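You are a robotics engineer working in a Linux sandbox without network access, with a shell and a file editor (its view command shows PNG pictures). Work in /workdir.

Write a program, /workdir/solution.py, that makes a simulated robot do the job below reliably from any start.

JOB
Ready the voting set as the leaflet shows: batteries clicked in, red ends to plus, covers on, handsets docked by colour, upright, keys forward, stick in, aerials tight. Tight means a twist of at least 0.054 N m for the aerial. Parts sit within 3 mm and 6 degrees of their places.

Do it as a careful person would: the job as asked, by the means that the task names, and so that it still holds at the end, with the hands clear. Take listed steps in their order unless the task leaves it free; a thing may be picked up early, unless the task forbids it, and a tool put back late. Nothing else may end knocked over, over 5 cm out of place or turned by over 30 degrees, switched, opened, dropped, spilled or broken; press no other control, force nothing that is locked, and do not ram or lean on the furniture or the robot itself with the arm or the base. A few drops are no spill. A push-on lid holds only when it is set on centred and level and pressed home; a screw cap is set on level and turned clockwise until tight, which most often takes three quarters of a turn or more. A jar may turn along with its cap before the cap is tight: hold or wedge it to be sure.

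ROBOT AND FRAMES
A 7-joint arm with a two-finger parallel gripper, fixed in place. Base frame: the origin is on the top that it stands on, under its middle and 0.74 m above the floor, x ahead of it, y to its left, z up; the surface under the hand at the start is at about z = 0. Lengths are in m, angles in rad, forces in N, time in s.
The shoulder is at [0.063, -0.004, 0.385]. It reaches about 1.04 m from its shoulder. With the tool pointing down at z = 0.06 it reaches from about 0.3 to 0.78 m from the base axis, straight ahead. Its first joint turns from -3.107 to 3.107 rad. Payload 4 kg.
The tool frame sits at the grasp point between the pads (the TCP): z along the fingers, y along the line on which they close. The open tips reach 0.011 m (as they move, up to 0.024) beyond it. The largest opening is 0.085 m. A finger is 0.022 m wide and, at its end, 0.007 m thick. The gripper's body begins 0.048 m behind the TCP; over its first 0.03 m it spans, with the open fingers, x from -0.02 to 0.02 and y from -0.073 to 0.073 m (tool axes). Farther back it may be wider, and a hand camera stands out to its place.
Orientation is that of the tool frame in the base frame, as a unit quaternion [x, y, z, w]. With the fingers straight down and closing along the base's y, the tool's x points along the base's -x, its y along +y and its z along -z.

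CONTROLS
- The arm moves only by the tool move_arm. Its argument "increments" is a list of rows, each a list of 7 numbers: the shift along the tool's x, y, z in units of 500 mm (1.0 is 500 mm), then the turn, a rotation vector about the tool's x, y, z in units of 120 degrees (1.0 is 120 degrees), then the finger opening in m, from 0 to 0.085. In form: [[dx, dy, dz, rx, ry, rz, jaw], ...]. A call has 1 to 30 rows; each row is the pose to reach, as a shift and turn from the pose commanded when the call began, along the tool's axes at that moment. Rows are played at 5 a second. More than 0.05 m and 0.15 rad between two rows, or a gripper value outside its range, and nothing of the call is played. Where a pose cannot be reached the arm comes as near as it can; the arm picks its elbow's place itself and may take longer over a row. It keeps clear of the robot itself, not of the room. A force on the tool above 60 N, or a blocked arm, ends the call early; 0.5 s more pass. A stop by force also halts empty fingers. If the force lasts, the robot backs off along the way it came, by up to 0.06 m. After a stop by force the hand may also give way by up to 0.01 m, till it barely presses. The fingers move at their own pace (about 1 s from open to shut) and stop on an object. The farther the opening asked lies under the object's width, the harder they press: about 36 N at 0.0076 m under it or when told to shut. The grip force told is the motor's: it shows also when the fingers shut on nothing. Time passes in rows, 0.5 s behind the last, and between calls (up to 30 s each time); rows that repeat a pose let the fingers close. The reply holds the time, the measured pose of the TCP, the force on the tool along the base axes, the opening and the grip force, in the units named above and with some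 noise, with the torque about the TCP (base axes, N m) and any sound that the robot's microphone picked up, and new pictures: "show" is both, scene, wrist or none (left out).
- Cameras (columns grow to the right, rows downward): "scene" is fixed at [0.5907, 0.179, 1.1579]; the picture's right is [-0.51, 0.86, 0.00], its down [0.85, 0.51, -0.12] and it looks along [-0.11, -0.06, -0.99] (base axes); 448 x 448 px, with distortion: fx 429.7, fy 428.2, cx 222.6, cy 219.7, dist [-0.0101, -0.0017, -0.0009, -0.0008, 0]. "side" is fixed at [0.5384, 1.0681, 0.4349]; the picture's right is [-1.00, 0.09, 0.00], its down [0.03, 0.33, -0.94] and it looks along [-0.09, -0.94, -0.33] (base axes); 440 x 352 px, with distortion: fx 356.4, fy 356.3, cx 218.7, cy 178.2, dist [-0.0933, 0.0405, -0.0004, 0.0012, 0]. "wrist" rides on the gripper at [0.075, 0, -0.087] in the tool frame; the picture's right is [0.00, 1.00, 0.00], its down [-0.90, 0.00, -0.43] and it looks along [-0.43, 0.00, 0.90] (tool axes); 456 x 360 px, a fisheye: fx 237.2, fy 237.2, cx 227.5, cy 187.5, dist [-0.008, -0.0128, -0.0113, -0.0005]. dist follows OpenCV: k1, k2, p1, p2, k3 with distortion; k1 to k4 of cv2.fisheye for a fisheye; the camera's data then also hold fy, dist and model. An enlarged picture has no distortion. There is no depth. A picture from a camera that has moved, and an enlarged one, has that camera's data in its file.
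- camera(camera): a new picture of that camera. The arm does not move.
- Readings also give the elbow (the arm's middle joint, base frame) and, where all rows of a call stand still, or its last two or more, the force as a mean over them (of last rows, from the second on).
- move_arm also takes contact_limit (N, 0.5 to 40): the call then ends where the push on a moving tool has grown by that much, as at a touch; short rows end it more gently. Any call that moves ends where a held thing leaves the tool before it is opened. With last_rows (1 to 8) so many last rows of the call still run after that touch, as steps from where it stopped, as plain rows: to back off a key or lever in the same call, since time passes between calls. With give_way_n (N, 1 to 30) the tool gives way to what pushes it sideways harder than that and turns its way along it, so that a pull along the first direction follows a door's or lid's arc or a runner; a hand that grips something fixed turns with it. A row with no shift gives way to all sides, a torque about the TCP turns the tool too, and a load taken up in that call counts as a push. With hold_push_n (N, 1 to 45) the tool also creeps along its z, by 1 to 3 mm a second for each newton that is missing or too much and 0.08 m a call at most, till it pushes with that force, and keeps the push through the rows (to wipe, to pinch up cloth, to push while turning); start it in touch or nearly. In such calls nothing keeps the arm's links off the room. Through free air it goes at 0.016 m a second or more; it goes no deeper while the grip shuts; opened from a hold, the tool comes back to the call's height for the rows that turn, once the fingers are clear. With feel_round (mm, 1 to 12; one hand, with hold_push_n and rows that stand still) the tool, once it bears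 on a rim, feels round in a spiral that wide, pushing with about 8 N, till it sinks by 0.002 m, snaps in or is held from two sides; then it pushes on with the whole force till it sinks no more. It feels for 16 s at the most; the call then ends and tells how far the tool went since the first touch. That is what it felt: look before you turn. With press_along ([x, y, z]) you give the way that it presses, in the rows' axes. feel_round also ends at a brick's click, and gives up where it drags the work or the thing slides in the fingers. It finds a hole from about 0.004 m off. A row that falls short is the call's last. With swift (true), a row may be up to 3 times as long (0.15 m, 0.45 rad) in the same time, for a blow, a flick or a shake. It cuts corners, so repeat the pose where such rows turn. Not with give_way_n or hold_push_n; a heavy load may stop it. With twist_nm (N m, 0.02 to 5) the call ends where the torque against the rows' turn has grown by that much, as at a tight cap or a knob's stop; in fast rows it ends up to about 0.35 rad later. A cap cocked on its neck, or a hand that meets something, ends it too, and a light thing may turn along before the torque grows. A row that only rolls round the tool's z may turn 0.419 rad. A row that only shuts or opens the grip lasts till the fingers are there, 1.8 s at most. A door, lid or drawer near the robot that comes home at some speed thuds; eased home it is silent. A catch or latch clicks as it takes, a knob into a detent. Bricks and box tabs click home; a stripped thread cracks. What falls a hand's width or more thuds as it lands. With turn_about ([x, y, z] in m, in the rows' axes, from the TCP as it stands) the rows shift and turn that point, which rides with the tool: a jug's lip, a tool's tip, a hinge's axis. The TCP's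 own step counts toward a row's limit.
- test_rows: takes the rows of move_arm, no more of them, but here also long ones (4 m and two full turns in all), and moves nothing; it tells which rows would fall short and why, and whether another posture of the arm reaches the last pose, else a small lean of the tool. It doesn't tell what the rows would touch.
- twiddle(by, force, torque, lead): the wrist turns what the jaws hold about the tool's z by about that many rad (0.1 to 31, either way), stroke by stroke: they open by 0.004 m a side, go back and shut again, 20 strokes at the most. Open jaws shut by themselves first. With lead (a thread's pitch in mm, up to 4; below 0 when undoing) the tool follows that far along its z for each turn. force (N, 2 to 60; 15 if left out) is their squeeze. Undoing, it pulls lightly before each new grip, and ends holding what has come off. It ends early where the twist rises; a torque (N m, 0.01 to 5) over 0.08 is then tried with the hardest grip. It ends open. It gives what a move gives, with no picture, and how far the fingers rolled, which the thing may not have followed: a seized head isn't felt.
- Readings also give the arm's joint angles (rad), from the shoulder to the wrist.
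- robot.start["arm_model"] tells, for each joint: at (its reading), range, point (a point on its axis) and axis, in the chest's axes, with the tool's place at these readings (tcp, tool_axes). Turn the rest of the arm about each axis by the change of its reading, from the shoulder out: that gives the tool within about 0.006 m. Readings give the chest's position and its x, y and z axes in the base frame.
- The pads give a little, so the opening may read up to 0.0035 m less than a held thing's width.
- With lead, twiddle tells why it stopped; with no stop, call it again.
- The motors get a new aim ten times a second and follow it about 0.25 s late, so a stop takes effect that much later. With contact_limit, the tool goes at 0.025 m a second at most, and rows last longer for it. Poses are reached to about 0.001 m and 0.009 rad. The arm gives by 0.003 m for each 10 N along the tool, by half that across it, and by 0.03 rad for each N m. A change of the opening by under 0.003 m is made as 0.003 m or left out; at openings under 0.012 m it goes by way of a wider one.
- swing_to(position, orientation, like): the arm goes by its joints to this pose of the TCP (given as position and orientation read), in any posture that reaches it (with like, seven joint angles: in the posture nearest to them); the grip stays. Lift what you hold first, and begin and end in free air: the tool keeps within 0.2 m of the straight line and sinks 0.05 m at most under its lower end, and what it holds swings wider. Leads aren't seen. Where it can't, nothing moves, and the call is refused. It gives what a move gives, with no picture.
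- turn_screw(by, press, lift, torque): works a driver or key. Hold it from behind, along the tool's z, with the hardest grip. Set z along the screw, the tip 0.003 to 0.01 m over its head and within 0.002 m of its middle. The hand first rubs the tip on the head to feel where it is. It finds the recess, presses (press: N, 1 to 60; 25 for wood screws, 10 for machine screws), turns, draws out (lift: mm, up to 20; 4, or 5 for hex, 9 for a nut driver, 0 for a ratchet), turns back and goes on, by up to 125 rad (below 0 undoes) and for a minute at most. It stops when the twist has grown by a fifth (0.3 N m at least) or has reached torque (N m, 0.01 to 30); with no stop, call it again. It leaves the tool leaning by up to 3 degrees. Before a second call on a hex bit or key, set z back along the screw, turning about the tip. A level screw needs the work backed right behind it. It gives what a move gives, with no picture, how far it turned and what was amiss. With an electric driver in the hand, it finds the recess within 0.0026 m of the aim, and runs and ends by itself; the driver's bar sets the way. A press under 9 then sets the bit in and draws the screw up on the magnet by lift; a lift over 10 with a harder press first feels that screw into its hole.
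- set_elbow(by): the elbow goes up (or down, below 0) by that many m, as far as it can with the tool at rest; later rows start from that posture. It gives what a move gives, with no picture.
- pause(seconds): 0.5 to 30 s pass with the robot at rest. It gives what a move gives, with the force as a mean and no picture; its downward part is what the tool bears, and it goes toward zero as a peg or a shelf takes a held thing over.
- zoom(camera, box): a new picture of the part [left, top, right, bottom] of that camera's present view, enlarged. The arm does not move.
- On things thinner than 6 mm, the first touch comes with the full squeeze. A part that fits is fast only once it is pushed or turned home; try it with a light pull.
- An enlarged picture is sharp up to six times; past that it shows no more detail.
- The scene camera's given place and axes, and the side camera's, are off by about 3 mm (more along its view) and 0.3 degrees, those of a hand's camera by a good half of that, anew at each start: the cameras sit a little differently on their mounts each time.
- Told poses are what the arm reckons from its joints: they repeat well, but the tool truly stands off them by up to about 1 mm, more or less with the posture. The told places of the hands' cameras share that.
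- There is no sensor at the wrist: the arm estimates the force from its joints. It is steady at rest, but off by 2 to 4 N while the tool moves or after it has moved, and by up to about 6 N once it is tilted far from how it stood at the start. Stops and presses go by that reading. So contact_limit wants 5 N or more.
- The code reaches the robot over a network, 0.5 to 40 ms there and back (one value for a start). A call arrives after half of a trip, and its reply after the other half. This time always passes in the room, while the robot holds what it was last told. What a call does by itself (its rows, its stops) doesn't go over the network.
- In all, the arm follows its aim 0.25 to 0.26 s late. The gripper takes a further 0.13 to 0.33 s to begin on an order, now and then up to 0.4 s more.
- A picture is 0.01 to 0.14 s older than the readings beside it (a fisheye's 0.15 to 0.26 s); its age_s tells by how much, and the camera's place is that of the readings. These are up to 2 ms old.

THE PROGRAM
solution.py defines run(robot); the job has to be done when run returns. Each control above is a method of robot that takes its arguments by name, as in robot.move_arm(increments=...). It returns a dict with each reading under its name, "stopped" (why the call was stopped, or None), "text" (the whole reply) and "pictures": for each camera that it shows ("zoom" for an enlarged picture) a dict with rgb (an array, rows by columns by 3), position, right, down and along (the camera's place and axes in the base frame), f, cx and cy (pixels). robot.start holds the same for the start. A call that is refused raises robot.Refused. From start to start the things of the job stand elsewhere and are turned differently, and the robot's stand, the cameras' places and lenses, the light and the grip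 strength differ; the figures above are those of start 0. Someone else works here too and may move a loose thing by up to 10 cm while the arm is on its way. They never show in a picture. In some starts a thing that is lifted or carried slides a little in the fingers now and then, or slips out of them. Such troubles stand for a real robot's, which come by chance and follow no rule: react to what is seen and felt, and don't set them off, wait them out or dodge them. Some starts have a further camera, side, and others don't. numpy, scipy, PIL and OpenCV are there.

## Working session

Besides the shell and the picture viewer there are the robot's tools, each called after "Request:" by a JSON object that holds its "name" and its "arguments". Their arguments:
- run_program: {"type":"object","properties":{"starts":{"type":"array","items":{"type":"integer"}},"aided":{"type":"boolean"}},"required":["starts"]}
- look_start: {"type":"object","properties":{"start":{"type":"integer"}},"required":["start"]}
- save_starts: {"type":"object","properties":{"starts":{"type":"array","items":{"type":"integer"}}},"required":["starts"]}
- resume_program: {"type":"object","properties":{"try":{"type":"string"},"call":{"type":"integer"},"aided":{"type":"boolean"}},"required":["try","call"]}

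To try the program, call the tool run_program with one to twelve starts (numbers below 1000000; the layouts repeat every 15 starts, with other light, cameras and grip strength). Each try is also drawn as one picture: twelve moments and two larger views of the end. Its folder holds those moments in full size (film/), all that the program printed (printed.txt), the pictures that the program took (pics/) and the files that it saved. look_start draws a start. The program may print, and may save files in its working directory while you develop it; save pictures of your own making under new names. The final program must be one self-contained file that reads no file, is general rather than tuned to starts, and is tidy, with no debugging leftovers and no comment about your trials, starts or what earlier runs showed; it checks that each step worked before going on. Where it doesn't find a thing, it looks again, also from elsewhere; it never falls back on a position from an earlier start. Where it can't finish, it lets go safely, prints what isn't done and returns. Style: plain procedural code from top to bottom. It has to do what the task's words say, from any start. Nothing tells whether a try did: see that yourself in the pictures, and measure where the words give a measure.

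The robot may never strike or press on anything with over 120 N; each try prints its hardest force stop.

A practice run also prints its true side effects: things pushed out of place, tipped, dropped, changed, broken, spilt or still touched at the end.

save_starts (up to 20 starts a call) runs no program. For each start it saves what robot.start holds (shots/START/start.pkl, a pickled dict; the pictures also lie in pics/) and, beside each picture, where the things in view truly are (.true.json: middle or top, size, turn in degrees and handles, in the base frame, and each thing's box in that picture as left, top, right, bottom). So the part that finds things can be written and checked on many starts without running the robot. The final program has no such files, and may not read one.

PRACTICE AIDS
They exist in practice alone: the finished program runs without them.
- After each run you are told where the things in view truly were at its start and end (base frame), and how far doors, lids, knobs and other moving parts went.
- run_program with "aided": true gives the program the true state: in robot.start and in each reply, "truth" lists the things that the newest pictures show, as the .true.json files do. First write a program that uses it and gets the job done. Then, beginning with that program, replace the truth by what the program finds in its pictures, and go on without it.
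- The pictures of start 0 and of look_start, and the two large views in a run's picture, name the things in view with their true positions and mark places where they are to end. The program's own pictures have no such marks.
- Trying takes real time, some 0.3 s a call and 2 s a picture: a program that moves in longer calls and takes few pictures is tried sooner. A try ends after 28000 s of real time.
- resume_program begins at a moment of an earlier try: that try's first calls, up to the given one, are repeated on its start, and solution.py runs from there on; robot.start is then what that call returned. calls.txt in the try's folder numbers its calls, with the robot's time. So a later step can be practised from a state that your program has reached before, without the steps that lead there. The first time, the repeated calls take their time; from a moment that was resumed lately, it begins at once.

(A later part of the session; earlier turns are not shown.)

```bash
cd /workdir/dev; cat p6_looking.py
```

```text
# ---------------------------------------------------------------- finding things

SURE = {"leaflet": 0.55, "dock": 0.7, "handset": 0.68, "cover": 0.72, "battery": 0.55, "rack": 0.45, "holder": 0.42,
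        "stick": 0.55, "aerial": 0.55}
WIDE_REACHES = (7, 4, 2.5, 2)
CLOSE_REACHES = (20, 12) + WIDE_REACHES


def layers_of(pic, name):
    layers = [(pic, shape_of(name), PAINT.get(world[name]["kind"], world[name]["colour"]))]
    return layers + [(pic, DOCK_MARKS, "bright"), (pic, DOCK_SLOTS, "dark")] if name == "dock" else layers


def robot_shape(q):
    """The outline of the arm in a posture, and of its stand."""
    (tool,), (points,), _ = forward(q[None])
    shape = [(points[[1, 3]], 0.06), (points[[3, 5]], 0.06), (np.array([points[5], apply(tool, -0.1 * Z)]), 0.052)]
    shape += placed(fingers(bot["width"]) + [box(30, 105, -50, 50, -185, -80), box(-70, -30, -20, 20, -130, -80)], tool)
    return shape + [(apply(T, grid((-1, 1), (-1, 1), (-1, 1)) * half), 0.0) for T, half in STAND[:3]]


def scene_picture(raw):
    pic = prepared(raw)
    pic["pose"] = moved(pic["pose"], bot["scene error"])
    hide(pic, robot_shape(bot["joints"]), 2)
    return pic


def hand_picture(raw):
    pic = prepared(raw, bot["gain"], bot["mount error"])
    if raw.get("model") == "fisheye":
        rows, columns = np.indices(pic["seen"].shape)
        pic["seen"] *= np.hypot(columns - pic["cx"], rows - pic["cy"]) < 0.97 * pic["f"]
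    hide(pic, placed(fingers(bot["width"]), bot["tool"]), 4)
    return pic


def wide_view():
    rest()
    return hand_picture(bot["robot"].camera(camera="wrist")["pictures"]["wrist"])


def close_up(points):
    """An enlarged picture of these points from the hand's camera."""
    rest()
    view = dict(bot["robot"].start["pictures"]["wrist"], pose=bot["tool"] @ CAMERA_MOUNT)
    uv = project(view, points)
    middle, half = (uv.min(0) + uv.max(0)) / 2, np.clip(np.ptp(uv, axis=0).max() / 2 + 14, 30, 150)
    size = np.array(view["rgb"].shape[1::-1])
    middle = np.clip(middle, half, size - half)
    frame = [int(v) for v in (*(middle - half), *(middle + half))]
    return hand_picture(bot["robot"].zoom(camera="wrist", box=frame)["pictures"]["zoom"])


def from_above(pics):
    """Joins pictures taken from one point into an evenly lit view of the table from straight above."""
    eye, pitch = pics[0]["pose"][:3, 3], 0.0015
    xs, ys = np.meshgrid(np.arange(-0.3, 1.1, pitch), np.arange(0.8, -0.8, -pitch))
    ground = np.dstack([xs, ys, np.zeros_like(xs)])
    total, cover, seen = 0, 0, 0
    for pic in pics:
        uv = project(pic, ground)
        total = total + sample(pic["rgb"].astype(np.float32), uv)
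        cover = cover + sample(np.ones_like(pic["seen"]), uv)
        seen = seen + sample(pic["seen"], uv)
    rgb = total / np.maximum(cover, 0.01)[..., None]
    view = dict(position=eye, right=X, down=-Y, along=-Z, f=eye[2] / pitch, rgb=rgb,
                cx=(eye[0] + 0.3) / pitch, cy=(0.8 - eye[1]) / pitch)
    gain = white_balance(rgb * (seen > 0.99)[..., None])
    wood = presence(prepared(view, gain), "table") * (seen > 0.99)
    light, weight = (cv2.GaussianBlur(cv2.resize(m, None, fx=0.1, fy=0.1, interpolation=cv2.INTER_AREA), (0, 0), 3)
                     for m in (rgb * np.float32(gain) * wood[..., None], wood))
    light = cv2.resize((light + 0.01 * WOOD) / (weight[..., None] + 0.01), rgb.shape[1::-1])
    pic = prepared(view, gain * WOOD / light)
    pic["seen"] = (seen > 0.99).astype(np.float32)
    pic["table"] = np.zeros_like(pic["seen"])
    wood = cv2.morphologyEx((wood > 0.5).astype(np.uint8), cv2.MORPH_OPEN, disc(4))
    count, labels, stats, _ = cv2.connectedComponentsWithStats(wood)
    if count > 1:
        large = 1 + np.flatnonzero(stats[1:, 4] > 0.1 * stats[1:, 4].max())
        cv2.fillConvexPoly(pic["table"], cv2.convexHull(cv2.findNonZero(np.isin(labels, large).astype(np.uint8))), 1)
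    return pic


def spots_on(pic, mask, step):
    """Points of the table's plane, a step apart, that a mask of the picture covers."""
    spots = grid(np.arange(-0.25, 1.05, step), np.arange(-0.75, 0.75, step), (0,))
    return spots[sample(mask, project(pic, spots)) > 0.5]


def spots_round(T, floor, radius, step):
    span = np.arange(-radius, radius + 1e-6, step)
    return grid(span + T[0, 3], span + T[1, 3], (floor,))


def in_front(pic, name):
    return np.min(apply(inverse(pic["pose"]), body_of(name)[0][0])[:, 2]) > 0.01


def shade(pic, name):
    """A copy of the picture without what stands in front of a thing or could be taken for it."""
    pic, thing = dict(pic), world[name]
    eye, spread = pic["pose"][:3, 3], np.linspace(-1, 1, 5)
    targets = apply(thing["pose"], grid(spread, spread, (-1, 1)) * HALF[thing["kind"]])
    rays = (eye + np.linspace(0.2, 0.96, 30)[:, None, None] * (targets - eye)).reshape(1, -1, 3)
    for other, near in world.items():
        if other in (name, thing["on"], "leaflet") or near["pose"] is None or near["on"] in names("handset"):
            continue
        if not in_front(pic, other):
            continue
        if (other == bot["holds"] or near["on"] == name or near["colour"] == thing["colour"] and other != "dock"
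                or distance(rays, 0.002, [(near["pose"], HALF[near["kind"]])])[0] < 0):
            hide(pic, body_of(other), 3)
    return pic


def find(pic, name, spots, reaches=(4, 2.5, 2), leniency=1.0):
    """Where, among the spots, the picture shows a thing resting as it last did; None if nowhere."""
    thing = world[name]
    kind = thing["kind"]
    T, score = search(pic, kind, thing["colour"], attitude(thing["last"]), spots)
    if score < SURE[kind] * leniency:
        return None
    if kind == "leaflet":
        return fit(layers_of(pic, name), T, (0.02, 0.02, 0, 0, 0, 0.1), reaches=(16, 10, 6, 3))[0]
    T = fit(layers_of(pic, name)[:1], T, (0.005, 0.005, 0, 0, 0, 0.1), reaches=reaches)[0]
    twin = pose(turn(Z, np.pi)[:3, :3] @ T[:3, :3], T[:3, 3])
    if thing["last"] is None:
        return max(T, twin, key=lambda D: stripes(pic, D).max(1).sum()) if kind == "dock" else T
    return T if kind == "battery" else min(T, twin, key=lambda option: gap(option, thing["last"])[1])


def stripes(pic, dock):
    """How much of each colour (rows) shows on the stripe before each slot (columns)."""
    points = np.array([apply(dock, grid(np.arange(-18, 19, 6) + x, (-46, -42), (22,)) * MM) for x in SLOTS])
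    return np.array([level_of(pic, presence(pic, colour), points)[0] for colour in COLOURS])


def first_sight(pic, name, T):
    """Notes what a thing that is seen for the first time tells: the colours of the slots, the holder's load."""
    world[name]["pose"] = T
    if name == "dock":
        levels = stripes(pic, T)
        order = max(itertools.permutations(range(3)), key=lambda order: levels[range(3), order].sum())
        bot["slots"] = {colour: SLOTS[k] * MM for colour, k in zip(COLOURS, order)}
    if name == "holder":
        put("stick", T @ shift(0, 0, 0.024), "holder")
        for aerial, x in zip(names("aerial"), (-0.05, 0.05)):
            put(aerial, T @ shift(x, 0, 0.0385), "holder")


def spot(whole, wanted):
    """Looks for the wanted things in a view from above, first where they were; returns those that it does not show."""
    pic, missing = dict(whole), list(wanted)

    def settle_on(name, T):
        put(name, T)
        missing.remove(name)
        for member in family(name):
            hide(pic, body_of(member))

    for name, thing in world.items():
        if thing["pose"] is not None and not any(name in family(other) for other in wanted):
            hide(pic, body_of(name))
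    for name in wanted:
        thing, last, step = world[name], world[name]["last"], search_step(world[name]["kind"])
        if last is not None and not thing["unsure"] and not thing["odd"]:
            T = find(pic, name, spots_round(last, 0, step, step), leniency=0.6)
            if T is not None:
                settle_on(name, last if gap(T, last)[0] < 0.006 and gap(T, last)[1] < 0.15 else T)
    for name in missing:
        forget(name)
    for name in list(missing):
        thing = world[name]
        if thing["last"] is None or thing["kind"] not in RESTS:
            T = find(pic, name, spots_on(pic, pic["table"], search_step(thing["kind"])))
            if T is not None and thing["last"] is None:
                first_sight(pic, name, T)
        else:
            view = dict(whole)
            hide(view, [part for blank in thing["blanks"] for part in placed(shape_of(name), blank)], 4)
            T = fallen_pose([view], name, spots_on(view, view["table"] * view["seen"], 0.005))
            thing["unsure"] |= T is not None
            if T is None:
                thing["blanks"].clear()
        if T is not None:
            settle_on(name, T)
    return missing


def park(points):
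    """Lifts the arm to where it hides the fewest of these points from the scene camera."""
    view = prepared(bot["robot"].start["pictures"]["scene"])
    uv = project(view, points)
    goals = [flat(0.06, 0, 0, a) @ hand_down((0.32, 0, 0.45), 0) for a in np.arange(-120, 61, 15) * DEG]
    q, cost = postures(goals)
    cost += [np.mean(sample(draw(view, robot_shape(posture)), uv)) * 100 for posture in q]
    k = np.argmin(cost + 1.5 * np.abs(q[:, 0] - bot["joints"][0]))
    travel(goals[k], q[k])
    rest()


def scene_view():
    rows, columns = bot["robot"].start["pictures"]["scene"]["rgb"].shape[:2]
    tiles = [[x, y, x + columns // 2 + 4, y + rows // 2 + 4] for x in (0, columns // 2 - 4) for y in (0, rows // 2 - 4)]
    return from_above([scene_picture(bot["robot"].zoom(camera="scene", box=tile)["pictures"]["zoom"]) for tile in tiles])


def survey():
    """Finds all that stands on its own: with the scene camera and the arm aside, then from the hand."""
    wanted = [name for name, thing in world.items() if thing["on"] is None and name != bot["holds"]
              and (thing["last"] is not None or thing["kind"] not in ("stick", "aerial"))
              and (name != "leaflet" or thing["pose"] is None)]
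    unseen = bot["table"]
    for _ in range(2):
        park(unseen)
        pic = scene_view()
        inner = spots_on(pic, cv2.erode(pic["table"], disc(50)), 0.02)
        bot["table"] = np.unique(np.vstack([bot["table"], inner]), axis=0)
        unseen = np.vstack([bot["table"][:1], spots_on(pic, pic["table"] * (1 - pic["seen"]), 0.02)])
        wanted = spot(pic, wanted)
        if not wanted:
            break
    last = next((world[name]["last"] for name in wanted if world[name]["last"] is not None), bot["tool"])
    views = [flat(0.06, 0, 0, a) @ hand_down((r, 0, 0.26), 0, pitch)
             for a in np.arange(-100, 101, 40) * DEG for r, pitch in ((0.34, 0), (0.66, 25 * DEG))]
    views = [hand_down((*last[:2, 3], 0.24), a * 120 * DEG) for a in range(3)] + views
    for view in sorted(views, key=lambda T: gap(T, last)[0]) if wanted else ():
        (q,), (cost,) = passable([[view, view]], hand_balls(0.085) + [0, 0, 0, 0.03], obstacles())
        if wanted and cost < np.inf and np.linalg.norm(bot["table"][:, :2] - view[:2, 3], axis=1).min() < 0.1:
            travel(view, q)
            wanted = spot(from_above([wide_view()]), wanted)
    for name, thing in world.items():
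        if thing["unsure"] and thing["pose"] is not None:
            examine(name)


def look_around():
    """Checks that the things near the hand are where they were, and follows any that has been moved."""
    wide = wide_view()
    for name, thing in world.items():
        if thing["pose"] is None or thing["on"] or thing["odd"] or name in (bot["holds"], "leaflet"):
            continue
        T, kind = thing["pose"], thing["kind"]
        if distance(bot["tool"][None, None, :3, 3], 0, [(T, HALF[kind])])[0] > 0.2:
            continue
        pic, floor, how, step = shade(wide, name), extent(name)[0], attitude(T), search_step(kind)
        top = grid(np.linspace(-0.8, 0.8, 5), (-0.6, 0, 0.6), (0.5,)) * (np.abs(how[:3, :3]) @ HALF[kind])
        bare, seen = level_of(pic, presence(pic, "table"), apply(T @ inverse(how), top))
        if seen < 0.25:
            continue
        near, share = fit(layers_of(pic, name)[:1], T, (0.003, 0.003, 0, 0, 0, 0.03), reaches=WIDE_REACHES)
        if share > 0.65 and bare < 0.5 or kind in ("rack", "holder"):
            if share > 0.65 and seen > 0.95:
                put(name, near)
            continue
        found = find(pic, name, spots_round(T, floor, 3 * step, step), WIDE_REACHES)
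        if found is None and bare > 0.5:
            found = find(pic, name, spots_round(T, 0, 0.12, step), WIDE_REACHES)
            if found is None:
                lost(name, "is no longer where it was")
        if found is not None and (bare > 0.5 or fit(layers_of(pic, name)[:1], found, [0] * 6, reaches=(2,))[1] > share):
            put(name, found)


def top_mark(pic, name, T):
    """How clearly a handset in this pose shows the marks of its top: keys, cover seams, red ends or plus signs."""
    def levels(colour, xs, ys, z):
        points = np.array([apply(T, grid((x,), ys, (z,)) * MM) for x in xs])
        found, seen = level_of(pic, likeness(pic, colour), points)
        return found if seen.min() > 0.3 else found * np.nan

    cells = [world[other]["seat"][1, 3] / MM for other in family(name) if world[other]["kind"] == "battery"]
    eye = unit(apply(inverse(T), pic["pose"][:3, 3]))
    if eye[2] < 0:
        return sum(levels("dark", xs, (-19, 19), -11.5).max() for xs in ((-30, -29), (54, 55)))
    if model_of(name) == "handset":
        return sum(levels("dark", x + np.arange(-1, 1.1, 0.2), range(-20, 21, 2), 11.5).max() for x in (-30.2, 36.2))
    if cells:
        return levels("red", (21, 23), [y + side for y in cells for side in (-2, 0, 2)], 6.5).max()
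    if eye[2] < 0.83:
        return np.nan
    xs = np.arange(11.3, 17.4, 0.4)
    arms = [(0, (-11.4, -6.4, 6.4, 11.4)), (-2.6, (-8.9, 8.9)), (2.6, (-8.9, 8.9))]
    return np.min([levels("pale", xs + x, ys, -6.5) for x, ys in arms], 0).max()


def close_reaches(pic, T):
    return np.geomspace(np.clip(0.003 * pic["f"] / gap(pic["pose"], T)[0], 12, 35), 2, 7)


def on_bay(pic, name, T):
    """A handset's pose refined on the dark floor and the print of its empty cells, where they show."""
    eye, pic = apply(inverse(T), pic["pose"][:3, 3]) / MM, dict(pic)
    cells = [other for other in family(name) if world[other]["kind"] == "battery"]
    if model_of(name) != "open handset" or len(cells) == 2 or eye[2] < 0.6 * np.linalg.norm(eye):
        return T
    for other in cells:
        hide(pic, placed(SHAPES["battery"], T @ world[other]["seat"]), 6)
    rim = eye[:2] + (np.array([(-23, -17), (29, 17)]) - eye[:2]) * (eye[2] + 6.5) / (eye[2] - 4)
    (x0, y0), (x1, y1) = np.clip(rim, (-22, -16), (28, 16))
    layers = [(pic, [box(x0, x1, y0, y1, -6.5, -6.5)], "dark"), (pic, CELL_PRINT, "bright")]
    fitted, share = fit(layers, T, (0.002, 0.0005, 0, 0, 0, 0.005), T, close_reaches(pic, T))
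    return fitted if share > 0.5 else T


def on_stud(pic, T, near):
    """The dock's pose T, or its last one, shifted onto the stud near a point; T itself if no stud shows there."""
    dock = world["dock"]["pose"] if T is None else T
    for stud, pin in zip(STUDS, STUD_PINS):
        if np.linalg.norm((apply(dock, stud) - near)[:2]) < 0.02:
            slack = (0.003, 0.003, 0, 0, 0, 0)
            fitted, share = fit([(pic, [pin], "brass")], dock, slack, reaches=close_reaches(pic, dock))
            return fitted if share > 0.4 else T
    return T


def right_way_round(pic, name, T):
    """A handset's pose, turned end for end if its marks say so."""
    thing, twin = world[name], T @ turn(Z, np.pi)
    lead = top_mark(pic, name, T) - top_mark(pic, name, twin)
    needed = 0.3 if thing["top known"] else 0.15 if model_of(name) == "open handset" else 0.05
    thing["top known"] |= abs(lead) > needed
    return fit(layers_of(pic, name), twin, (0.002, 0.002, 0.0003, 0, 0, 0.02))[0] if lead < -needed else T


def best_fit(pic, name, slack, steps=(0, -4, 4)):
    """The best of the fits to a picture, begun so many mm beside a thing's pose; None if none is good."""
    best, needed = None, 0.35
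    for v in sorted(grid(steps, steps, (0,)) * MM, key=np.linalg.norm):
        start = moved(world[name]["pose"], v)
        T, share = fit(layers_of(pic, name), start, slack, reaches=close_reaches(pic, start))
        if share > needed:
            best, needed = T, share + 0.06
        needed = max(needed, 0.55)
        if needed > 0.9:
            break
    return best


def locate(name, near=None):
    """Measures a resting thing, or the part of it near a point, in an enlarged picture."""
    thing = world[name]
    if thing["pose"] is None:
        trouble(f"the {name} has not been found")
    T, half = thing["pose"], HALF[thing["kind"]]
    points = apply(T, grid((-1, 1), (-1, 1), (-1, 1)) * (half + 0.003))
    if near is not None:
        points = apply(T, np.clip(apply(inverse(T), near) + grid((-0.07, 0.07), (-0.07, 0.07), (0,)), -half, half))
    pic = shade(close_up(points), name)
    lean = 0.02 * (thing["kind"] == "aerial" and stands(name))
    T = best_fit(pic, name, (0.004, 0.004, 0.0006, lean, lean, 0.05))
    if name == "dock":
        T = on_stud(pic, T, near)
    if T is None:
        lost(name, "does not show clearly")
    if thing["kind"] == "handset":
        T = on_bay(pic, name, right_way_round(pic, name, T))
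    put(name, T, thing["on"])


def regard():
    """Measures how the held thing sits between the pads, in which it can slide and pivot; tells whether it shows.

    The stick is too small to tell its distance by, so it is taken to have slid down rather than sideways.
    """
    name, tool = bot["holds"], bot["tool"]
    pic = shade(close_up(np.vstack([part for part, _ in body_of(name)])), name)
    layers, reaches = layers_of(pic, name), close_reaches(pic, world[name]["pose"])
    T, best = fit(layers, world[name]["pose"], (0.001, 0.0003, 0.002, 0.004, 0.02, 0.004), tool, reaches)
    for x, z, pitch in sorted(grid((0, -4, 4, -9, 9), (0, 5), (0, -12, 12)), key=np.linalg.norm):
        if best < (0.5 if pitch else 0.85):
            start = tool @ shift(x * MM, 0, z * MM + 0.015) @ turn(Y, pitch * DEG) @ shift(z=-0.015) @ bot["held"]
            other, share = fit(layers, start, (0.004, 0.0003, 0.002, 0.004, 0.12, 0.004), tool, reaches)
            if share > max(0.7, best + 0.12):
                T, best = other, share
    if name == "stick":
        sight, sideways = world[name]["pose"][:3, 3] - pic["pose"][:3, 3], np.array([1, 1, 0.06])
        T = moved(T, -sight * ((T - world[name]["pose"])[:3, 3] * sideways @ sight) / (sight * sideways @ sight))
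    if best > 0.3:
        bot["held"] = inverse(tool) @ T
        put(name, T)
    return best > 0.3


def calibrate():
    """Over bare table, takes the hand camera's colour cast and, from the finger pads, its true seat."""
    spots = free_spots("stick")
    if not spots:
        trouble("there is no free place on the table")
    travel(hand_down(spots[0] + 0.15 * Z, np.arctan2(spots[0][1], spots[0][0] - 0.06)))
    set_jaw(0.085)
    bot["gain"] = white_balance(wide_view()["rgb"])
    pads, eye = [pad(bot["width"], 1), pad(bot["width"], -1)], CAMERA_MOUNT[:3, 3]
    pic = close_up(apply(bot["tool"], np.vstack([points for points, _ in pads])))
    pic.update(pose=CAMERA_MOUNT, seen=np.ones_like(pic["seen"]))
    hide(pic, finger_backs(bot["width"]), 4)
    T, share = fit([(pic, placed(pads, shift(*-eye)), "dark")], shift(*eye), [0.003] * 3 + [0.005] * 3,
                   reaches=CLOSE_REACHES)
    if share > 0.4:
        bot["mount error"] = inverse(CAMERA_MOUNT) @ inverse(T @ shift(*-eye)) @ CAMERA_MOUNT


def align_scene():
    """Takes the scene camera's error from where the hand's camera finds the dock."""
    before = world["dock"]["pose"]
    views = [before @ hand_down((0, 0, 0.25), a * 90 * DEG, 15 * DEG) for a in range(4)]
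    q, cost = passable([[view, view] for view in views], hand_balls(0.085) + [0, 0, 0, 0.01], obstacles())
    for k in np.argsort(cost)[:np.sum(cost < np.inf)]:
        travel(views[k], q[k])
        T = best_fit(wide_view(), "dock", (0.01, 0.01, 0, 0, 0, 0.03), (0, -8, 8))
        if T is not None and gap(T, before)[0] < 0.025:
            bot["scene error"] = T[:3, 3] - before[:3, 3]
            for name, thing in world.items():
                if thing["on"] is None and thing["pose"] is not None:
                    put(name, moved(thing["pose"], bot["scene error"]))
            return
```

```bash
cd /workdir/dev; cat p6b_fallen.py
```

```text
# ---------------------------------------------------------------- finding what has fallen

def relief(skip):
    """A map of the heights of the things that have been found, a millimetre to the pixel."""
    heights = np.zeros((1600, 1400), np.float32)
    for name, thing in world.items():
        if thing["pose"] is None or name == "leaflet" or name in skip:
            continue
        parts = sorted(body_of(name), key=lambda part: part[0][:, 2].max())
        if thing["pose"][2, 2] > 0.9:
            parts += placed(HOLLOWS.get(model_of(name), []), thing["pose"])
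        layer = np.zeros_like(heights)
        for points, r in parts:
            rim = np.vstack([points[:, :2] + r * d for d in grid((-1, 1), (-1, 1), (0,))[:, :2] * 0.7])
            cv2.fillConvexPoly(layer, cv2.convexHull(np.round(rim / MM + (300, 800)).astype(np.int32)),
                               float(points[:, 2].max() + r))
        heights = np.maximum(heights, layer)
    return heights


def under(heights, points):
    """The heights of a relief under these points."""
    columns = np.clip(points[..., 0] / MM + 300.5, 0, 1399).astype(int)
    return heights[np.clip(points[..., 1] / MM + 800.5, 0, 1599).astype(int), columns]


def skin(name, dice, count=1200):
    """Points strewn over a thing's surface, their normals, and for each colour how much each point should show it."""
    kind, colour = world[name]["kind"], world[name]["colour"]
    triangles, normals = [], []
    for points, r in SHAPES[kind] + [PLUG] * (kind == "stick"):
        hull = ConvexHull(points + r * np.sign(points - points.mean(0)) * 0.7)
        triangles.append(hull.points[hull.simplices])
        normals.append(hull.equations[:, :3])
    triangles, normals = np.vstack(triangles), np.vstack(normals)
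    areas = np.linalg.norm(np.cross(*(triangles[:, 1:] - triangles[:, :1]).transpose(1, 0, 2)), axis=1)
    k = dice.choice(len(areas), count, p=areas / areas.sum())
    points = np.einsum("ni,nij->nj", dice.dirichlet((1, 1, 1), count), triangles[k])
    x, y, z = points.T / MM
    paint = {colour: np.ones(count)}
    if kind == "battery":
        paint = {"yellow": 1.0 * (x < 13), "red": 1.0 * (x >= 13)}
    elif kind == "stick":
        paint[colour][z < -12] = 0
    elif kind == "handset":
        paint[colour][(z < -10.5) & (np.abs(x - 12.5) < 42) & (np.abs(y) < 20)] = -0.7
        if model_of(name) == "open handset":
            paint[colour][(z > 10.5) & (np.abs(x - 3) < 27) & (np.abs(y) < 17)] = -0.7
    return points, normals[k], paint


def look_alikes(pic, colour):
    """A map of where known things may show this colour."""
    known = np.zeros(pic["seen"].shape, np.uint8)
    for name, thing in world.items():
        if thing["pose"] is None or not in_front(pic, name):
            continue
        alike = thing["colour"] in (colour, "print") or (thing["colour"], colour) in (("yellow", "red"), ("tan", "orange"))
        mask = draw(pic, body_of(name) if alike else [], 2)
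        if thing["kind"] == "handset" and apply(inverse(thing["pose"]), pic["pose"][:3, 3])[2] < 0:
            mask |= draw(pic, placed([KEYS], thing["pose"]), 2)
        elif model_of(name) == "open handset" and colour in COLOURS:
            mask &= 1 - draw(pic, placed(CELLS, thing["pose"]))
        elif name == "dock":
            mask &= 1 - draw(pic, placed(DOCK_TOP, thing["pose"]))
            mask |= draw(pic, placed(DOCK_MARKS + DOCK_SLOTS, thing["pose"]), 2)
        known |= mask
    return known.astype(np.float32)


def evidence(pic, colour):
    """A map: 1 where a picture shows a colour that no known thing accounts for, -1 where it does not show it."""
    shown = 2 * presence(pic, colour) - 1
    if colour == "dark" and world["dock"]["pose"] is not None and in_front(pic, "dock"):
        value = pic["hsv"][..., 2]
        top = draw(pic, placed(DOCK_TOP, world["dock"]["pose"])) * presence(pic, colour) * pic["seen"] > 0.9
        if top.any():
            shown[top] = 2 * within(value[top] / np.median(value[top]), -9, 0.72, 0.2) - 1
    return np.minimum(shown, 1 - look_alikes(pic, colour)) * pic["seen"]


def suit(views, heights, model, R, xy):
    """Lets a thing, turned by R, sink onto the relief at xy.

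    Returns its height, how much of it the views bear out, and how much of it they should show.
    """
    points, normals, paint = model
    P = points @ R.transpose(0, 2, 1) + np.pad(xy, ((0, 0), (0, 1)))[:, None]
    z = (under(heights, P) - P[..., 2]).max(1)
    P[..., 2] += z[:, None]
    support, area = 0, 0
    for pic, maps in views:
        toward = pic["pose"][:3, 3] - P
        depth = np.linalg.norm(toward, axis=2)
        toward /= depth[..., None]
        weight = np.maximum(np.sum(normals @ R.transpose(0, 2, 1) * toward, 2), 0) * (np.median(depth[:, 0]) / depth) ** 2
        for step in (0.005, 0.015, 0.04, 0.08):
            on_ray = P + step * toward
            weight *= under(heights, on_ray) < on_ray[..., 2] + 0.003
        uv = project(pic, P)
        support += sum(np.mean(sample(maps[colour], uv) * weight * share, 1) for colour, share in paint.items())
        area += np.mean(weight, 1)
    return z, 4 * support / len(views), 4 * area / len(views)


def open_ground(spots):
    """Which of the spots lie neither in the robot's foot nor under the leaflet nor in the wall behind it."""
    free = np.linalg.norm(spots[:, :2], axis=1) > 0.13
    if world["leaflet"]["pose"] is not None:
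        x, y, _ = apply(inverse(world["leaflet"]["pose"]), spots).T
        free &= y < np.where(np.abs(x) < 0.22, 0.02, 0.25)
    return free


def fallen_pose(pics, name, spots):
    """The pose, near one of the spots and resting on whatever is there, that suits the pictures; None if none does."""
    forget(name)
    last = world[name]["last"]
    higher = [other for other, thing in world.items() if thing["pose"] is not None and (thing["odd"] or thing["unsure"])
              and thing["pose"][2, 3] > last[2, 3] + 0.006]
    pics = [dict(pic) for pic in pics]
    for pic, other in itertools.product(pics, higher):
        hide(pic, body_of(other), 1)
    half, dice, heights = HALF[world[name]["kind"]], np.random.default_rng(0), relief(higher)
    points, normals, paint = skin(name, dice)
    sharp = [{colour: evidence(pic, colour) for colour in paint} for pic in pics]
    spots = spots[open_ground(spots)]
    spots = spots + np.outer(under(heights, spots) + 0.008, Z)
    cloud = spots[:, None] + grid((-1, 0, 1), (-1, 0, 1), (0,)) * 0.4 * np.median(half)
    hint = sum(np.maximum(sample(maps[world[name]["colour"]], project(pic, cloud)), 0).mean(1)
               for pic, maps in zip(pics, sharp)) ** 3
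    if np.sum(hint) < 0.01:
        return None
    xy = spots[dice.choice(len(spots), 4000, p=hint / hint.sum()), :2]
    R = (Rotation.from_rotvec(np.outer(dice.uniform(0, 2 * np.pi, 4000), Z)).as_matrix()
         @ np.array(FACES)[dice.integers(6, size=4000), :3, :3])
    flips = np.array([turn(axis, np.pi)[:3, :3] for axis in (X, Y, Z)])
    brood = 1
    for spread, kept in zip(np.geomspace(0.008, 0.0004, 28), np.geomspace(200, 6, 28).astype(int)):
        count = min(len(points), 60 + 100000 // len(R))
        views = [(pic, {colour: cv2.GaussianBlur(m, (0, 0), min(8, 0.3 + 0.3 * spread * pic["f"] / pic["pose"][2, 3]))
                        for colour, m in maps.items()}) for pic, maps in zip(pics, sharp)]
        model = points[:count], normals[:count], {colour: share[:count] for colour, share in paint.items()}
        z, support, area = suit(views, heights, model, R, xy)
        aloft = z - half[np.abs(R[:, 2]).argmax(1)] - under(heights, xy)
        score = support - 4 * np.maximum(aloft, 0) - 0.3 * np.linalg.norm(xy - last[:2, 3], axis=1)
        score += 0.005 * np.sum(R * last[:3, :3], (1, 2))
        best = score.reshape(-1, brood).argmax(1) + np.arange(0, len(R), brood)
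        best = best[np.argsort(-score[best])[:kept]]
        T, sure = pose(R[best[0]], (*xy[best[0]], z[best[0]])), support[best[0]] > 0.06 + 0.3 * area[best[0]]
        brood = 10
        R, xy = np.repeat(R[best], brood, 0), np.repeat(xy[best], brood, 0)
        R[1::brood] = [levelled(pose(option))[:3, :3] for option in R[1::brood]]
        R[2::brood] = R[2::brood] @ flips[dice.integers(3, size=kept)]
        strays = dice.normal(0, spread, (len(R), 5)) * (np.arange(len(R)) % brood > 2)[:, None]
        strays[:, 2:4] *= dice.integers(2, size=(len(R), 1))
        R, xy = Rotation.from_rotvec(strays[:, 2:] / half.max()).as_matrix() @ R, xy + 0.7 * strays[:, :2]
    return T if sure else None


def examine(name):
    """Measures a thing that may lie anyhow, and what it lies on, in pictures from two sides."""
    thing = world[name]
    before, half = thing["pose"], HALF[thing["kind"]]
    centre = before[:3, 3]
    options = grid(range(0, 360, 45), (0, -20, 25, 50), (0, 0.07))
    views = np.array([hand_down(centre, a * DEG, pitch * DEG) @ shift(z=-0.06 - half.max() - back)
                      for a, pitch, back in options])
    sights = (views @ CAMERA_MOUNT)[:, :3, 3] - centre
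    q, cost = passable([[view, view] for view in views], hand_balls(0.085) + [0, 0, 0, 0.012], obstacles())
    cost += np.abs(options) @ (0, 0.01, 6)
    cost += 2 * (distance(centre + sights[:, None] * np.linspace(0.08, 0.8, 20)[:, None], 0, obstacles([name])) < 0)
    sights /= np.linalg.norm(sights, axis=1, keepdims=True)
    pics = []
    while len(pics) < 2 and cost.min() < np.inf:
        k = np.argmin(cost + 0.1 * np.abs(q - bot["joints"]).max(1))
        if clear_way(bot["joints"], q[k]) is None:
            cost[k] = np.inf
            continue
        travel(views[k], q[k])
        set_jaw(0.085)
        pics.append(close_up(centre + grid((-1, 1), (-1, 1), (-0.3, 0.3)) * (half.max() + 0.03)))
        cost += 12 * np.maximum(sights @ sights[k] - 0.75, 0)
    for other, near in world.items():
        if near["pose"] is not None and not (near["on"] or near["odd"] or near["unsure"] or other == "leaflet"):
            if distance(centre[None, None], half.max(), [(near["pose"], HALF[near["kind"]])])[0] < 0.01:
                for pic in pics:
                    T = best_fit(shade(pic, other), other, (0.003, 0.003, 0, 0, 0, 0.03))
                    put(other, near["pose"] if T is None else T)
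    T = fallen_pose(pics, name, spots_round(before, 0, 0.035, 0.005))
    if T is None:
        thing["blanks"].append(before)
    else:
        T = unrolled(thing["kind"], sharpened(pics, name, T))
        rest_height = np.abs(levelled(T)[2, :3]) @ half
        thing.update({"unsure": False, "top known": False,
                      "odd": gap(T, levelled(T))[1] > 0.14 or T[2, 3] > rest_height + 0.0035})
        put(name, T if thing["odd"] else pose(levelled(T)[:3, :3], (*T[:2, 3], rest_height)))


def sharpened(pics, name, T):
    """A rough pose fitted to the edges in the pictures, and turned over as a cover's hollow or a stick's plug says."""
    thing = world[name]
    pics = [dict(pic, seen=pic["seen"] * (1 - look_alikes(pic, thing["colour"]))) for pic in pics]
    fitted, share = fit([layer for pic in pics for layer in layers_of(pic, name)], T, [0.003] * 3 + [0.1] * 3,
                        reaches=(14, 10, 7, 5, 4, 3, 2))
    T = fitted if share > 0.55 else T
    if thing["kind"] == "cover":
        eyes = np.array([unit(apply(inverse(T), pic["pose"][:3, 3])) for pic in pics])
        k = np.argmax(np.abs(eyes[:, 2]))
        side = np.sign(eyes[k, 2])
        rim, middle = (level_of(pics[k], likeness(pics[k], "bright"), apply(T, rectangle(x, y, side * 0.0055)))[0]
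                       for x, y in ((0.028, 0.02), (0.01, 0.008)))
        if (rim - middle < -0.1) == (side > 0):
            T = T @ turn(X, np.pi)
    if thing["kind"] == "stick" and abs(T[2, 2]) < 0.75:
        T = max(T, T @ shift(z=0.0113) @ turn(X, np.pi), key=lambda option: sum(plug_mark(pic, option) for pic in pics))
    return T


def plug_mark(pic, T):
    """How much the place of a lying stick's plug differs in colour from what lies on either side of it."""
    across = unit(np.cross(T[:3, 2], pic["pose"][:3, 3] - T[:3, 3]))
    line = apply(T, grid((0,), (0,), np.linspace(-0.021, -0.016, 5)))
    left, middle, right = (sample(np.log(pic["image"] + 5), project(pic, line + side * across)).mean(0)
                           for side in (-0.011, 0, 0.011))
    return min(np.linalg.norm(middle - left), np.linalg.norm(middle - right))


def unrolled(kind, T):
    """The pose with a lying battery or aerial rolled so that its y axis is level."""
    k = np.argmax(HALF[kind])
    if kind not in ("battery", "aerial") or abs(T[2, k]) > 0.75:
        return T
    axis, across = T[:3, k], unit(np.cross(Z, T[:3, k]))
    axes = [axis, across, np.cross(axis, across)] if k == 0 else [np.cross(across, axis), across, axis]
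    return pose(np.array(axes).T, T[:3, 3])
```

```bash
cd /workdir/dev; cat p7_handling.py
```

```text
# ---------------------------------------------------------------- handling

RISE = 0.06


def is_at(goal):
    length, angle = gap(bot["tool"], goal)
    return length < 0.025 and angle < 0.3


def take(name, planner):
    """Picks a thing up as the planner says, after a look from just above it; returns the plan, if there is one."""
    for looks in range(5):
        plan = planner()
        if plan is None:
            return None
        if looks and is_at(plan["hover"]):
            break
        set_jaw(min(bot["jaw"], plan["opening"]))
        travel(plan["hover"], plan["q"])
        set_jaw(plan["opening"])
        look_around()
        if not world[name]["odd"]:
            locate(name)
    else:
        trouble(f"the {name} does not stay where it was seen")
    set_jaw(plan["opening"])
    glide(plan["hover"])
    bot["misses"].append(plan["tool"])
    if not approach(plan["tool"] @ shift(z=0 if world[name]["odd"] else -0.002)):
        lost(name, "could not be reached: the hand met something")
    if bot["stopped"]:
        nudge(0.001 * Z)
    else:
        settle(plan["tool"], 0.015 * Z)
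    held = inverse(bot["tool"]) @ world[name]["pose"]
    set_jaw(plan["width"] - 0.009)
    play([LEVEL])
    if abs(bot["width"] - plan["width"]) > 0.0035:
        set_jaw(plan["opening"])
        glide(plan["hover"])
        lost(name, "was not between the fingers")
    bot["misses"].pop()
    held[1, 3] = 0
    bot.update({"holds": name, "held": held, "held width": bot["width"]})
    world[name].update(odd=False, home=False)
    start = bot["tool"]
    for v in plan["way"]:
        glide(moved(start, v), stride=0.015)
    return plan


def present_grasp():
    return dict(held=bot["held"], width=bot["held width"], q=bot["joints"], cost=0)


def line_up(goals, target=None):
    """Carries what is held over the handiest of its goals, measures it and the target there; returns that goal."""
    name = bot["holds"]
    skip = family(name) + (family(target) if target in names("handset") else [])
    for looks in range(5):
        plan = best_pair([present_grasp()], goals(), obstacles(skip), RISE)
        if plan is None:
            trouble(f"the {name} cannot be brought to its place in this grip")
        hover = moved(plan["goal"] @ inverse(bot["held"]), RISE * Z)
        if looks and is_at(hover):
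            return plan["goal"]
        travel(hover, plan["goal_q"])
        world[name]["unsure"] = not regard()
        look_around()
        if target:
            locate(target, plan["goal"][:3, 3])
    trouble(f"the place for the {name} does not stay where it was seen")


def press(level, force, step=0.001):
    """Pushes the tool down to a height, a force or a click, yielding sideways; returns the height reached."""
    start, base, snaps, sent = bot["tool"], bot["force"], bot["snaps"], np.zeros(3)
    for _ in range(40):
        load = bot["force"] - base
        if bot["tool"][2, 3] < level + 0.0005 or load[2] >= force:
            break
        clicked = bot["snaps"] > snaps
        down = min(step, max(0.001, bot["tool"][2, 3] - level))
        v = np.r_[np.round(load[:2] / 4) * MM, -down]
        sent += v
        if nudge(v) or clicked:
            break
    reached = bot["tool"][2, 3]
    strained = bot["tool"][:3, 3] - start[:3, 3] - sent
    if strained[2] > 0.003:
        nudge(0.8 * strained, stride=0.01)
    return reached


def foot():
    """The middle of the held thing's underside, in the tool frame."""
    name = bot["holds"]
    return apply(inverse(bot["tool"]), (*world[name]["pose"][:2, 3], extent(name)[0]))


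def lower_to(goal, above):
    """Brings the held thing exactly over a pose; returns the tool's height for that pose."""
    tool = goal @ inverse(bot["held"])
    if bot["tool"][2, 3] > tool[2, 3] + above + 0.01:
        glide(moved(tool, (bot["tool"][2, 3] - tool[2, 3]) * Z))
        if not approach(moved(tool, (above + 0.002) * Z)):
            trouble(f"the {bot['holds']} met something on its way down")
    settle(moved(tool, above * Z), foot())
    return tool[2, 3]


def feel_in(goal, depth, width=0.0, force=3.5):
    """Lowers the held thing into an opening, feeling round that wide if it lands on the rim; tells whether it is in."""
    level = lower_to(goal, depth + 0.002)
    if press(level, force) > level + 0.45 * depth and width:
        play([LEVEL] * 5, hold_push_n=4, feel_round=width, press_along=(-bot["tool"][2, :3]).tolist())
        press(level, force - 2)
    if bot["tool"][2, 3] < level + 0.45 * depth:
        return True
    nudge(0.03 * Z, stride=0.01)
    return False


def enter(goals, depth, force=3.5):
    """Sets the held thing into its opening in the dock, measuring afresh while it does not go in; returns its pose."""
    for wider in (0, 1.5, 3):
        goal = line_up(goals, "dock")
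        lower_to(goal, 0.02)
        locate("dock", goal[:3, 3])
        goal = min(goals(), key=lambda option: gap(option[0], goal)[1])[0]
        if feel_in(goal, depth, 3 + wider, force):
            return goal
    trouble(f"the {bot['holds']} does not go in")


def tuck_in(goal, ahead):
    """Lowers the held thing into a recess front end first, slides it against the end wall and levels it.

    The light handset is pushed along a little by that; returns how far.
    """
    length, _, thickness = HALF[world[bot["holds"]]["kind"]]
    edge = goal[:3, 3] + length * ahead - thickness * Z
    tilted = shift(*edge) @ turn(np.cross(Z, ahead), 7 * DEG) @ shift(*-edge) @ goal
    if not feel_in(moved(tilted, -0.0025 * ahead), 0.0035):
        trouble(f"the {bot['holds']} does not go in")
    glide(moved(tilted, 0.002 * ahead) @ inverse(bot["held"]), stride=0.001)
    glide(moved(goal, 0.0045 * ahead) @ inverse(bot["held"]), stride=0.001)
    return shift(*(world[bot["holds"]]["pose"] - goal)[:2, 3] - 0.0007 * ahead[:2])


def let_go(play_room=0.008):
    name, bot["holds"] = bot["holds"], None
    set_jaw(bot["width"] + 2 * play_room)
    return name


def set_down(goal):
    """Sets what is held down on the table and lifts the hand clear."""
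    name = bot["holds"]

    def if_free():
        free = room(goal, thing_balls(world[name]["kind"]), obstacles(family(name)))[0]
        return [(goal, 0)] if free > 0.008 else []

    line_up(if_free)
    tool = goal @ inverse(bot["held"])
    glide(moved(tool, (bot["tool"][2, 3] - tool[2, 3]) * Z))
    if not glide(moved(tool, 0.005 * Z), stride=0.005, contact_limit=8):
        settle(moved(tool, 0.003 * Z), foot())
        press(tool[2, 3] - 0.016, 3)
    astray = abs(bot["tool"][2, 3] - tool[2, 3]) > 0.004
    let_go()
    put(name, pose(goal[:3, :3], (*world[name]["pose"][:2, 3], goal[2, 3])))
    back_off()
    if astray or world[name]["unsure"]:
        lost(name, "was not held as it seemed")


def drag_out(name):
    """Draws a thing that cannot be gripped into the open, with the closed finger tips pressed on it."""
    T, boxes = world[name]["pose"], obstacles(family(name))
    top, balls = (*T[:2, 3], extent(name)[1]), thing_balls(world[name]["kind"])
    ways = [0.045 * turn(Z, a * DEG)[:3, 0] for a in range(0, 360, 30)]
    stops = np.array([[moved(T, v * k) for k in (0.25, 0.5, 1)] for v in ways])
    free = np.minimum(room(stops, balls, boxes).reshape(-1, 3), 0.04) @ (4, 2, 1)
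    free += np.minimum(inland(stops[:, 2, :3, 3]), 0.03) - 0.1 * np.abs(np.linalg.norm(stops[:, 2, :2, 3], axis=1) - 0.5)
    v = ways[free.argmax()]
    tools = [hand_down(top, a * DEG, pitch * DEG) @ shift(z=-tip_reach(0))
             for pitch in (0, 25, -25, 45) for a in range(0, 360, 30)]
    paths = [[moved(tool, RISE * Z), moved(tool, 0.003 * Z), moved(tool, v)] for tool in tools]
    q, cost = passable(paths, hand_balls(0), boxes)
    k = np.argmin(cost + np.repeat((0, 0.5, 0.5, 1), 12))
    if cost[k] < np.inf:
        set_jaw(0)
        travel(paths[k][0], q[k])
        if approach(paths[k][1]):
            press(tools[k][2, 3] - 0.016, 6, 0.002)
            nudge(v, stride=0.005, contact_limit=20)
            nudge(RISE * Z, stride=0.015)


def move_aside(name, rests=None, depth=2, next_grip=None):
    """Takes a thing to a free and handy place: in several steps if it has to be tipped, after moving what blocks it."""
    T = world[name]["pose"]
    rests = rests or [attitude(T)]

    def planner(without=()):
        options = open_grasps(name, grasps(name), obstacles(family(name) + list(without)))
        return plan_aside(name, options, rests, next_grip)

    plan = take(name, planner)
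    if plan:
        set_down(plan["goal"])
        return
    grips = [inverse(grasp["tool"]) @ T for grasp in sorted(grasps(name), key=lambda grasp: grasp["cost"])]
    grips = [held for held in grips if can_rest(held, rests)]
    if depth and grips and not any(np.allclose(how[2], attitude(T)[2]) for how in rests):
        move_aside(name, next_grip=grips[0])
        move_aside(name, rests, depth=0)
        return
    halfway = [how for how in RESTS[world[name]["kind"]] if abs(how[2] @ rests[0][2]) + abs(how[2] @ attitude(T)[2]) < 0.5]
    if depth > 1 and halfway and not grips:
        move_aside(name, halfway, depth=1)
        move_aside(name, rests, depth=1)
        return
    loose = [other for other, thing in world.items() if thing["kind"] in RESTS and other != name
             and thing["pose"] is not None and gap(thing["pose"], T)[0] < 0.16
             and (thing["kind"] == "handset" or not thing["home"])]
    loose.sort(key=lambda other: gap(world[other]["pose"], T)[0])
    for group in [[other] for other in loose] + [loose[:k] for k in range(2, len(loose) + 1)]:
        if depth and planner([member for other in group for member in family(other)]):
            for other in group:
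                move_aside(other, depth=0)
            move_aside(name, rests, 0, next_grip)
            return
    world[name]["balked"] += 1
    if world[name]["balked"] > 1:
        drag_out(name)
    lost(name, "lies where the hand cannot get at it")


def take_for(name, suits, goals, handset):
    """Picks a thing up in a grip that suits one of its goals; tells whether there is such a grip."""
    def planner():
        options = open_grasps(name, [grasp for grasp in grasps(name) if suits(grasp)], obstacles(family(name)))
        return best_pair(options, goals(), obstacles(family(name) + family(handset)), RISE)

    return take(name, planner) is not None


def fetch(name, how, suits, goals, handset=None):
    """Picks a thing up for one of its goals; sets it down handily first, and then its handset, if no grip suits."""
    if not take_for(name, suits, goals, handset):
        move_aside(name, [how])
        if not take_for(name, suits, goals, handset):
            if handset:
                move_aside(handset, [LEVEL])
            trouble(f"the {name} cannot be brought to its place")


def press_home(point, travel_left):
    """Presses on a point with the closed finger tips, until a click or as hard as a fit can need."""
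    tool = hand_down(point + tip_reach(0) * Z, yaw_of(bot["tool"]))
    glide(moved(bot["tool"], max(0, tool[2, 3] + 0.012 - bot["tool"][2, 3]) * Z))
    set_jaw(0)
    glide(moved(tool, 0.008 * Z))
    settle(moved(tool, 0.003 * Z), tip_reach(0) * Z)
    press(tool[2, 3] - travel_left - 0.004, 47, 0.003)
    nudge((tool[2, 3] + 0.045 - bot["tool"][2, 3]) * Z)


def back_off():
    """Draws the hand up, or back along the fingers, whichever way is clearer."""
    balls, boxes = load_balls(), obstacles(family(bot["holds"]))
    if min(room(bot["tool"], balls, boxes)[0], height(bot["tool"], balls)[0]) < 0.02:
        ways = [0.06 * Z, -0.06 * bot["tool"][:3, 2]]
        free = [room([moved(bot["tool"], v * k) for k in (0.3, 0.6, 1)], balls, boxes) for v in ways]
        nudge(ways[np.argmax(np.sum(free, 1))], stride=0.012)


def free_hand():
    """Sets down whatever the hand still holds."""
    back_off()
    if bot["holds"]:
        name = bot["holds"]
        plan = plan_aside(name, [present_grasp()], RESTS[world[name]["kind"]])
        if plan is None:
            trouble(f"there is no place to set the {name} down")
        set_down(plan["goal"])
```

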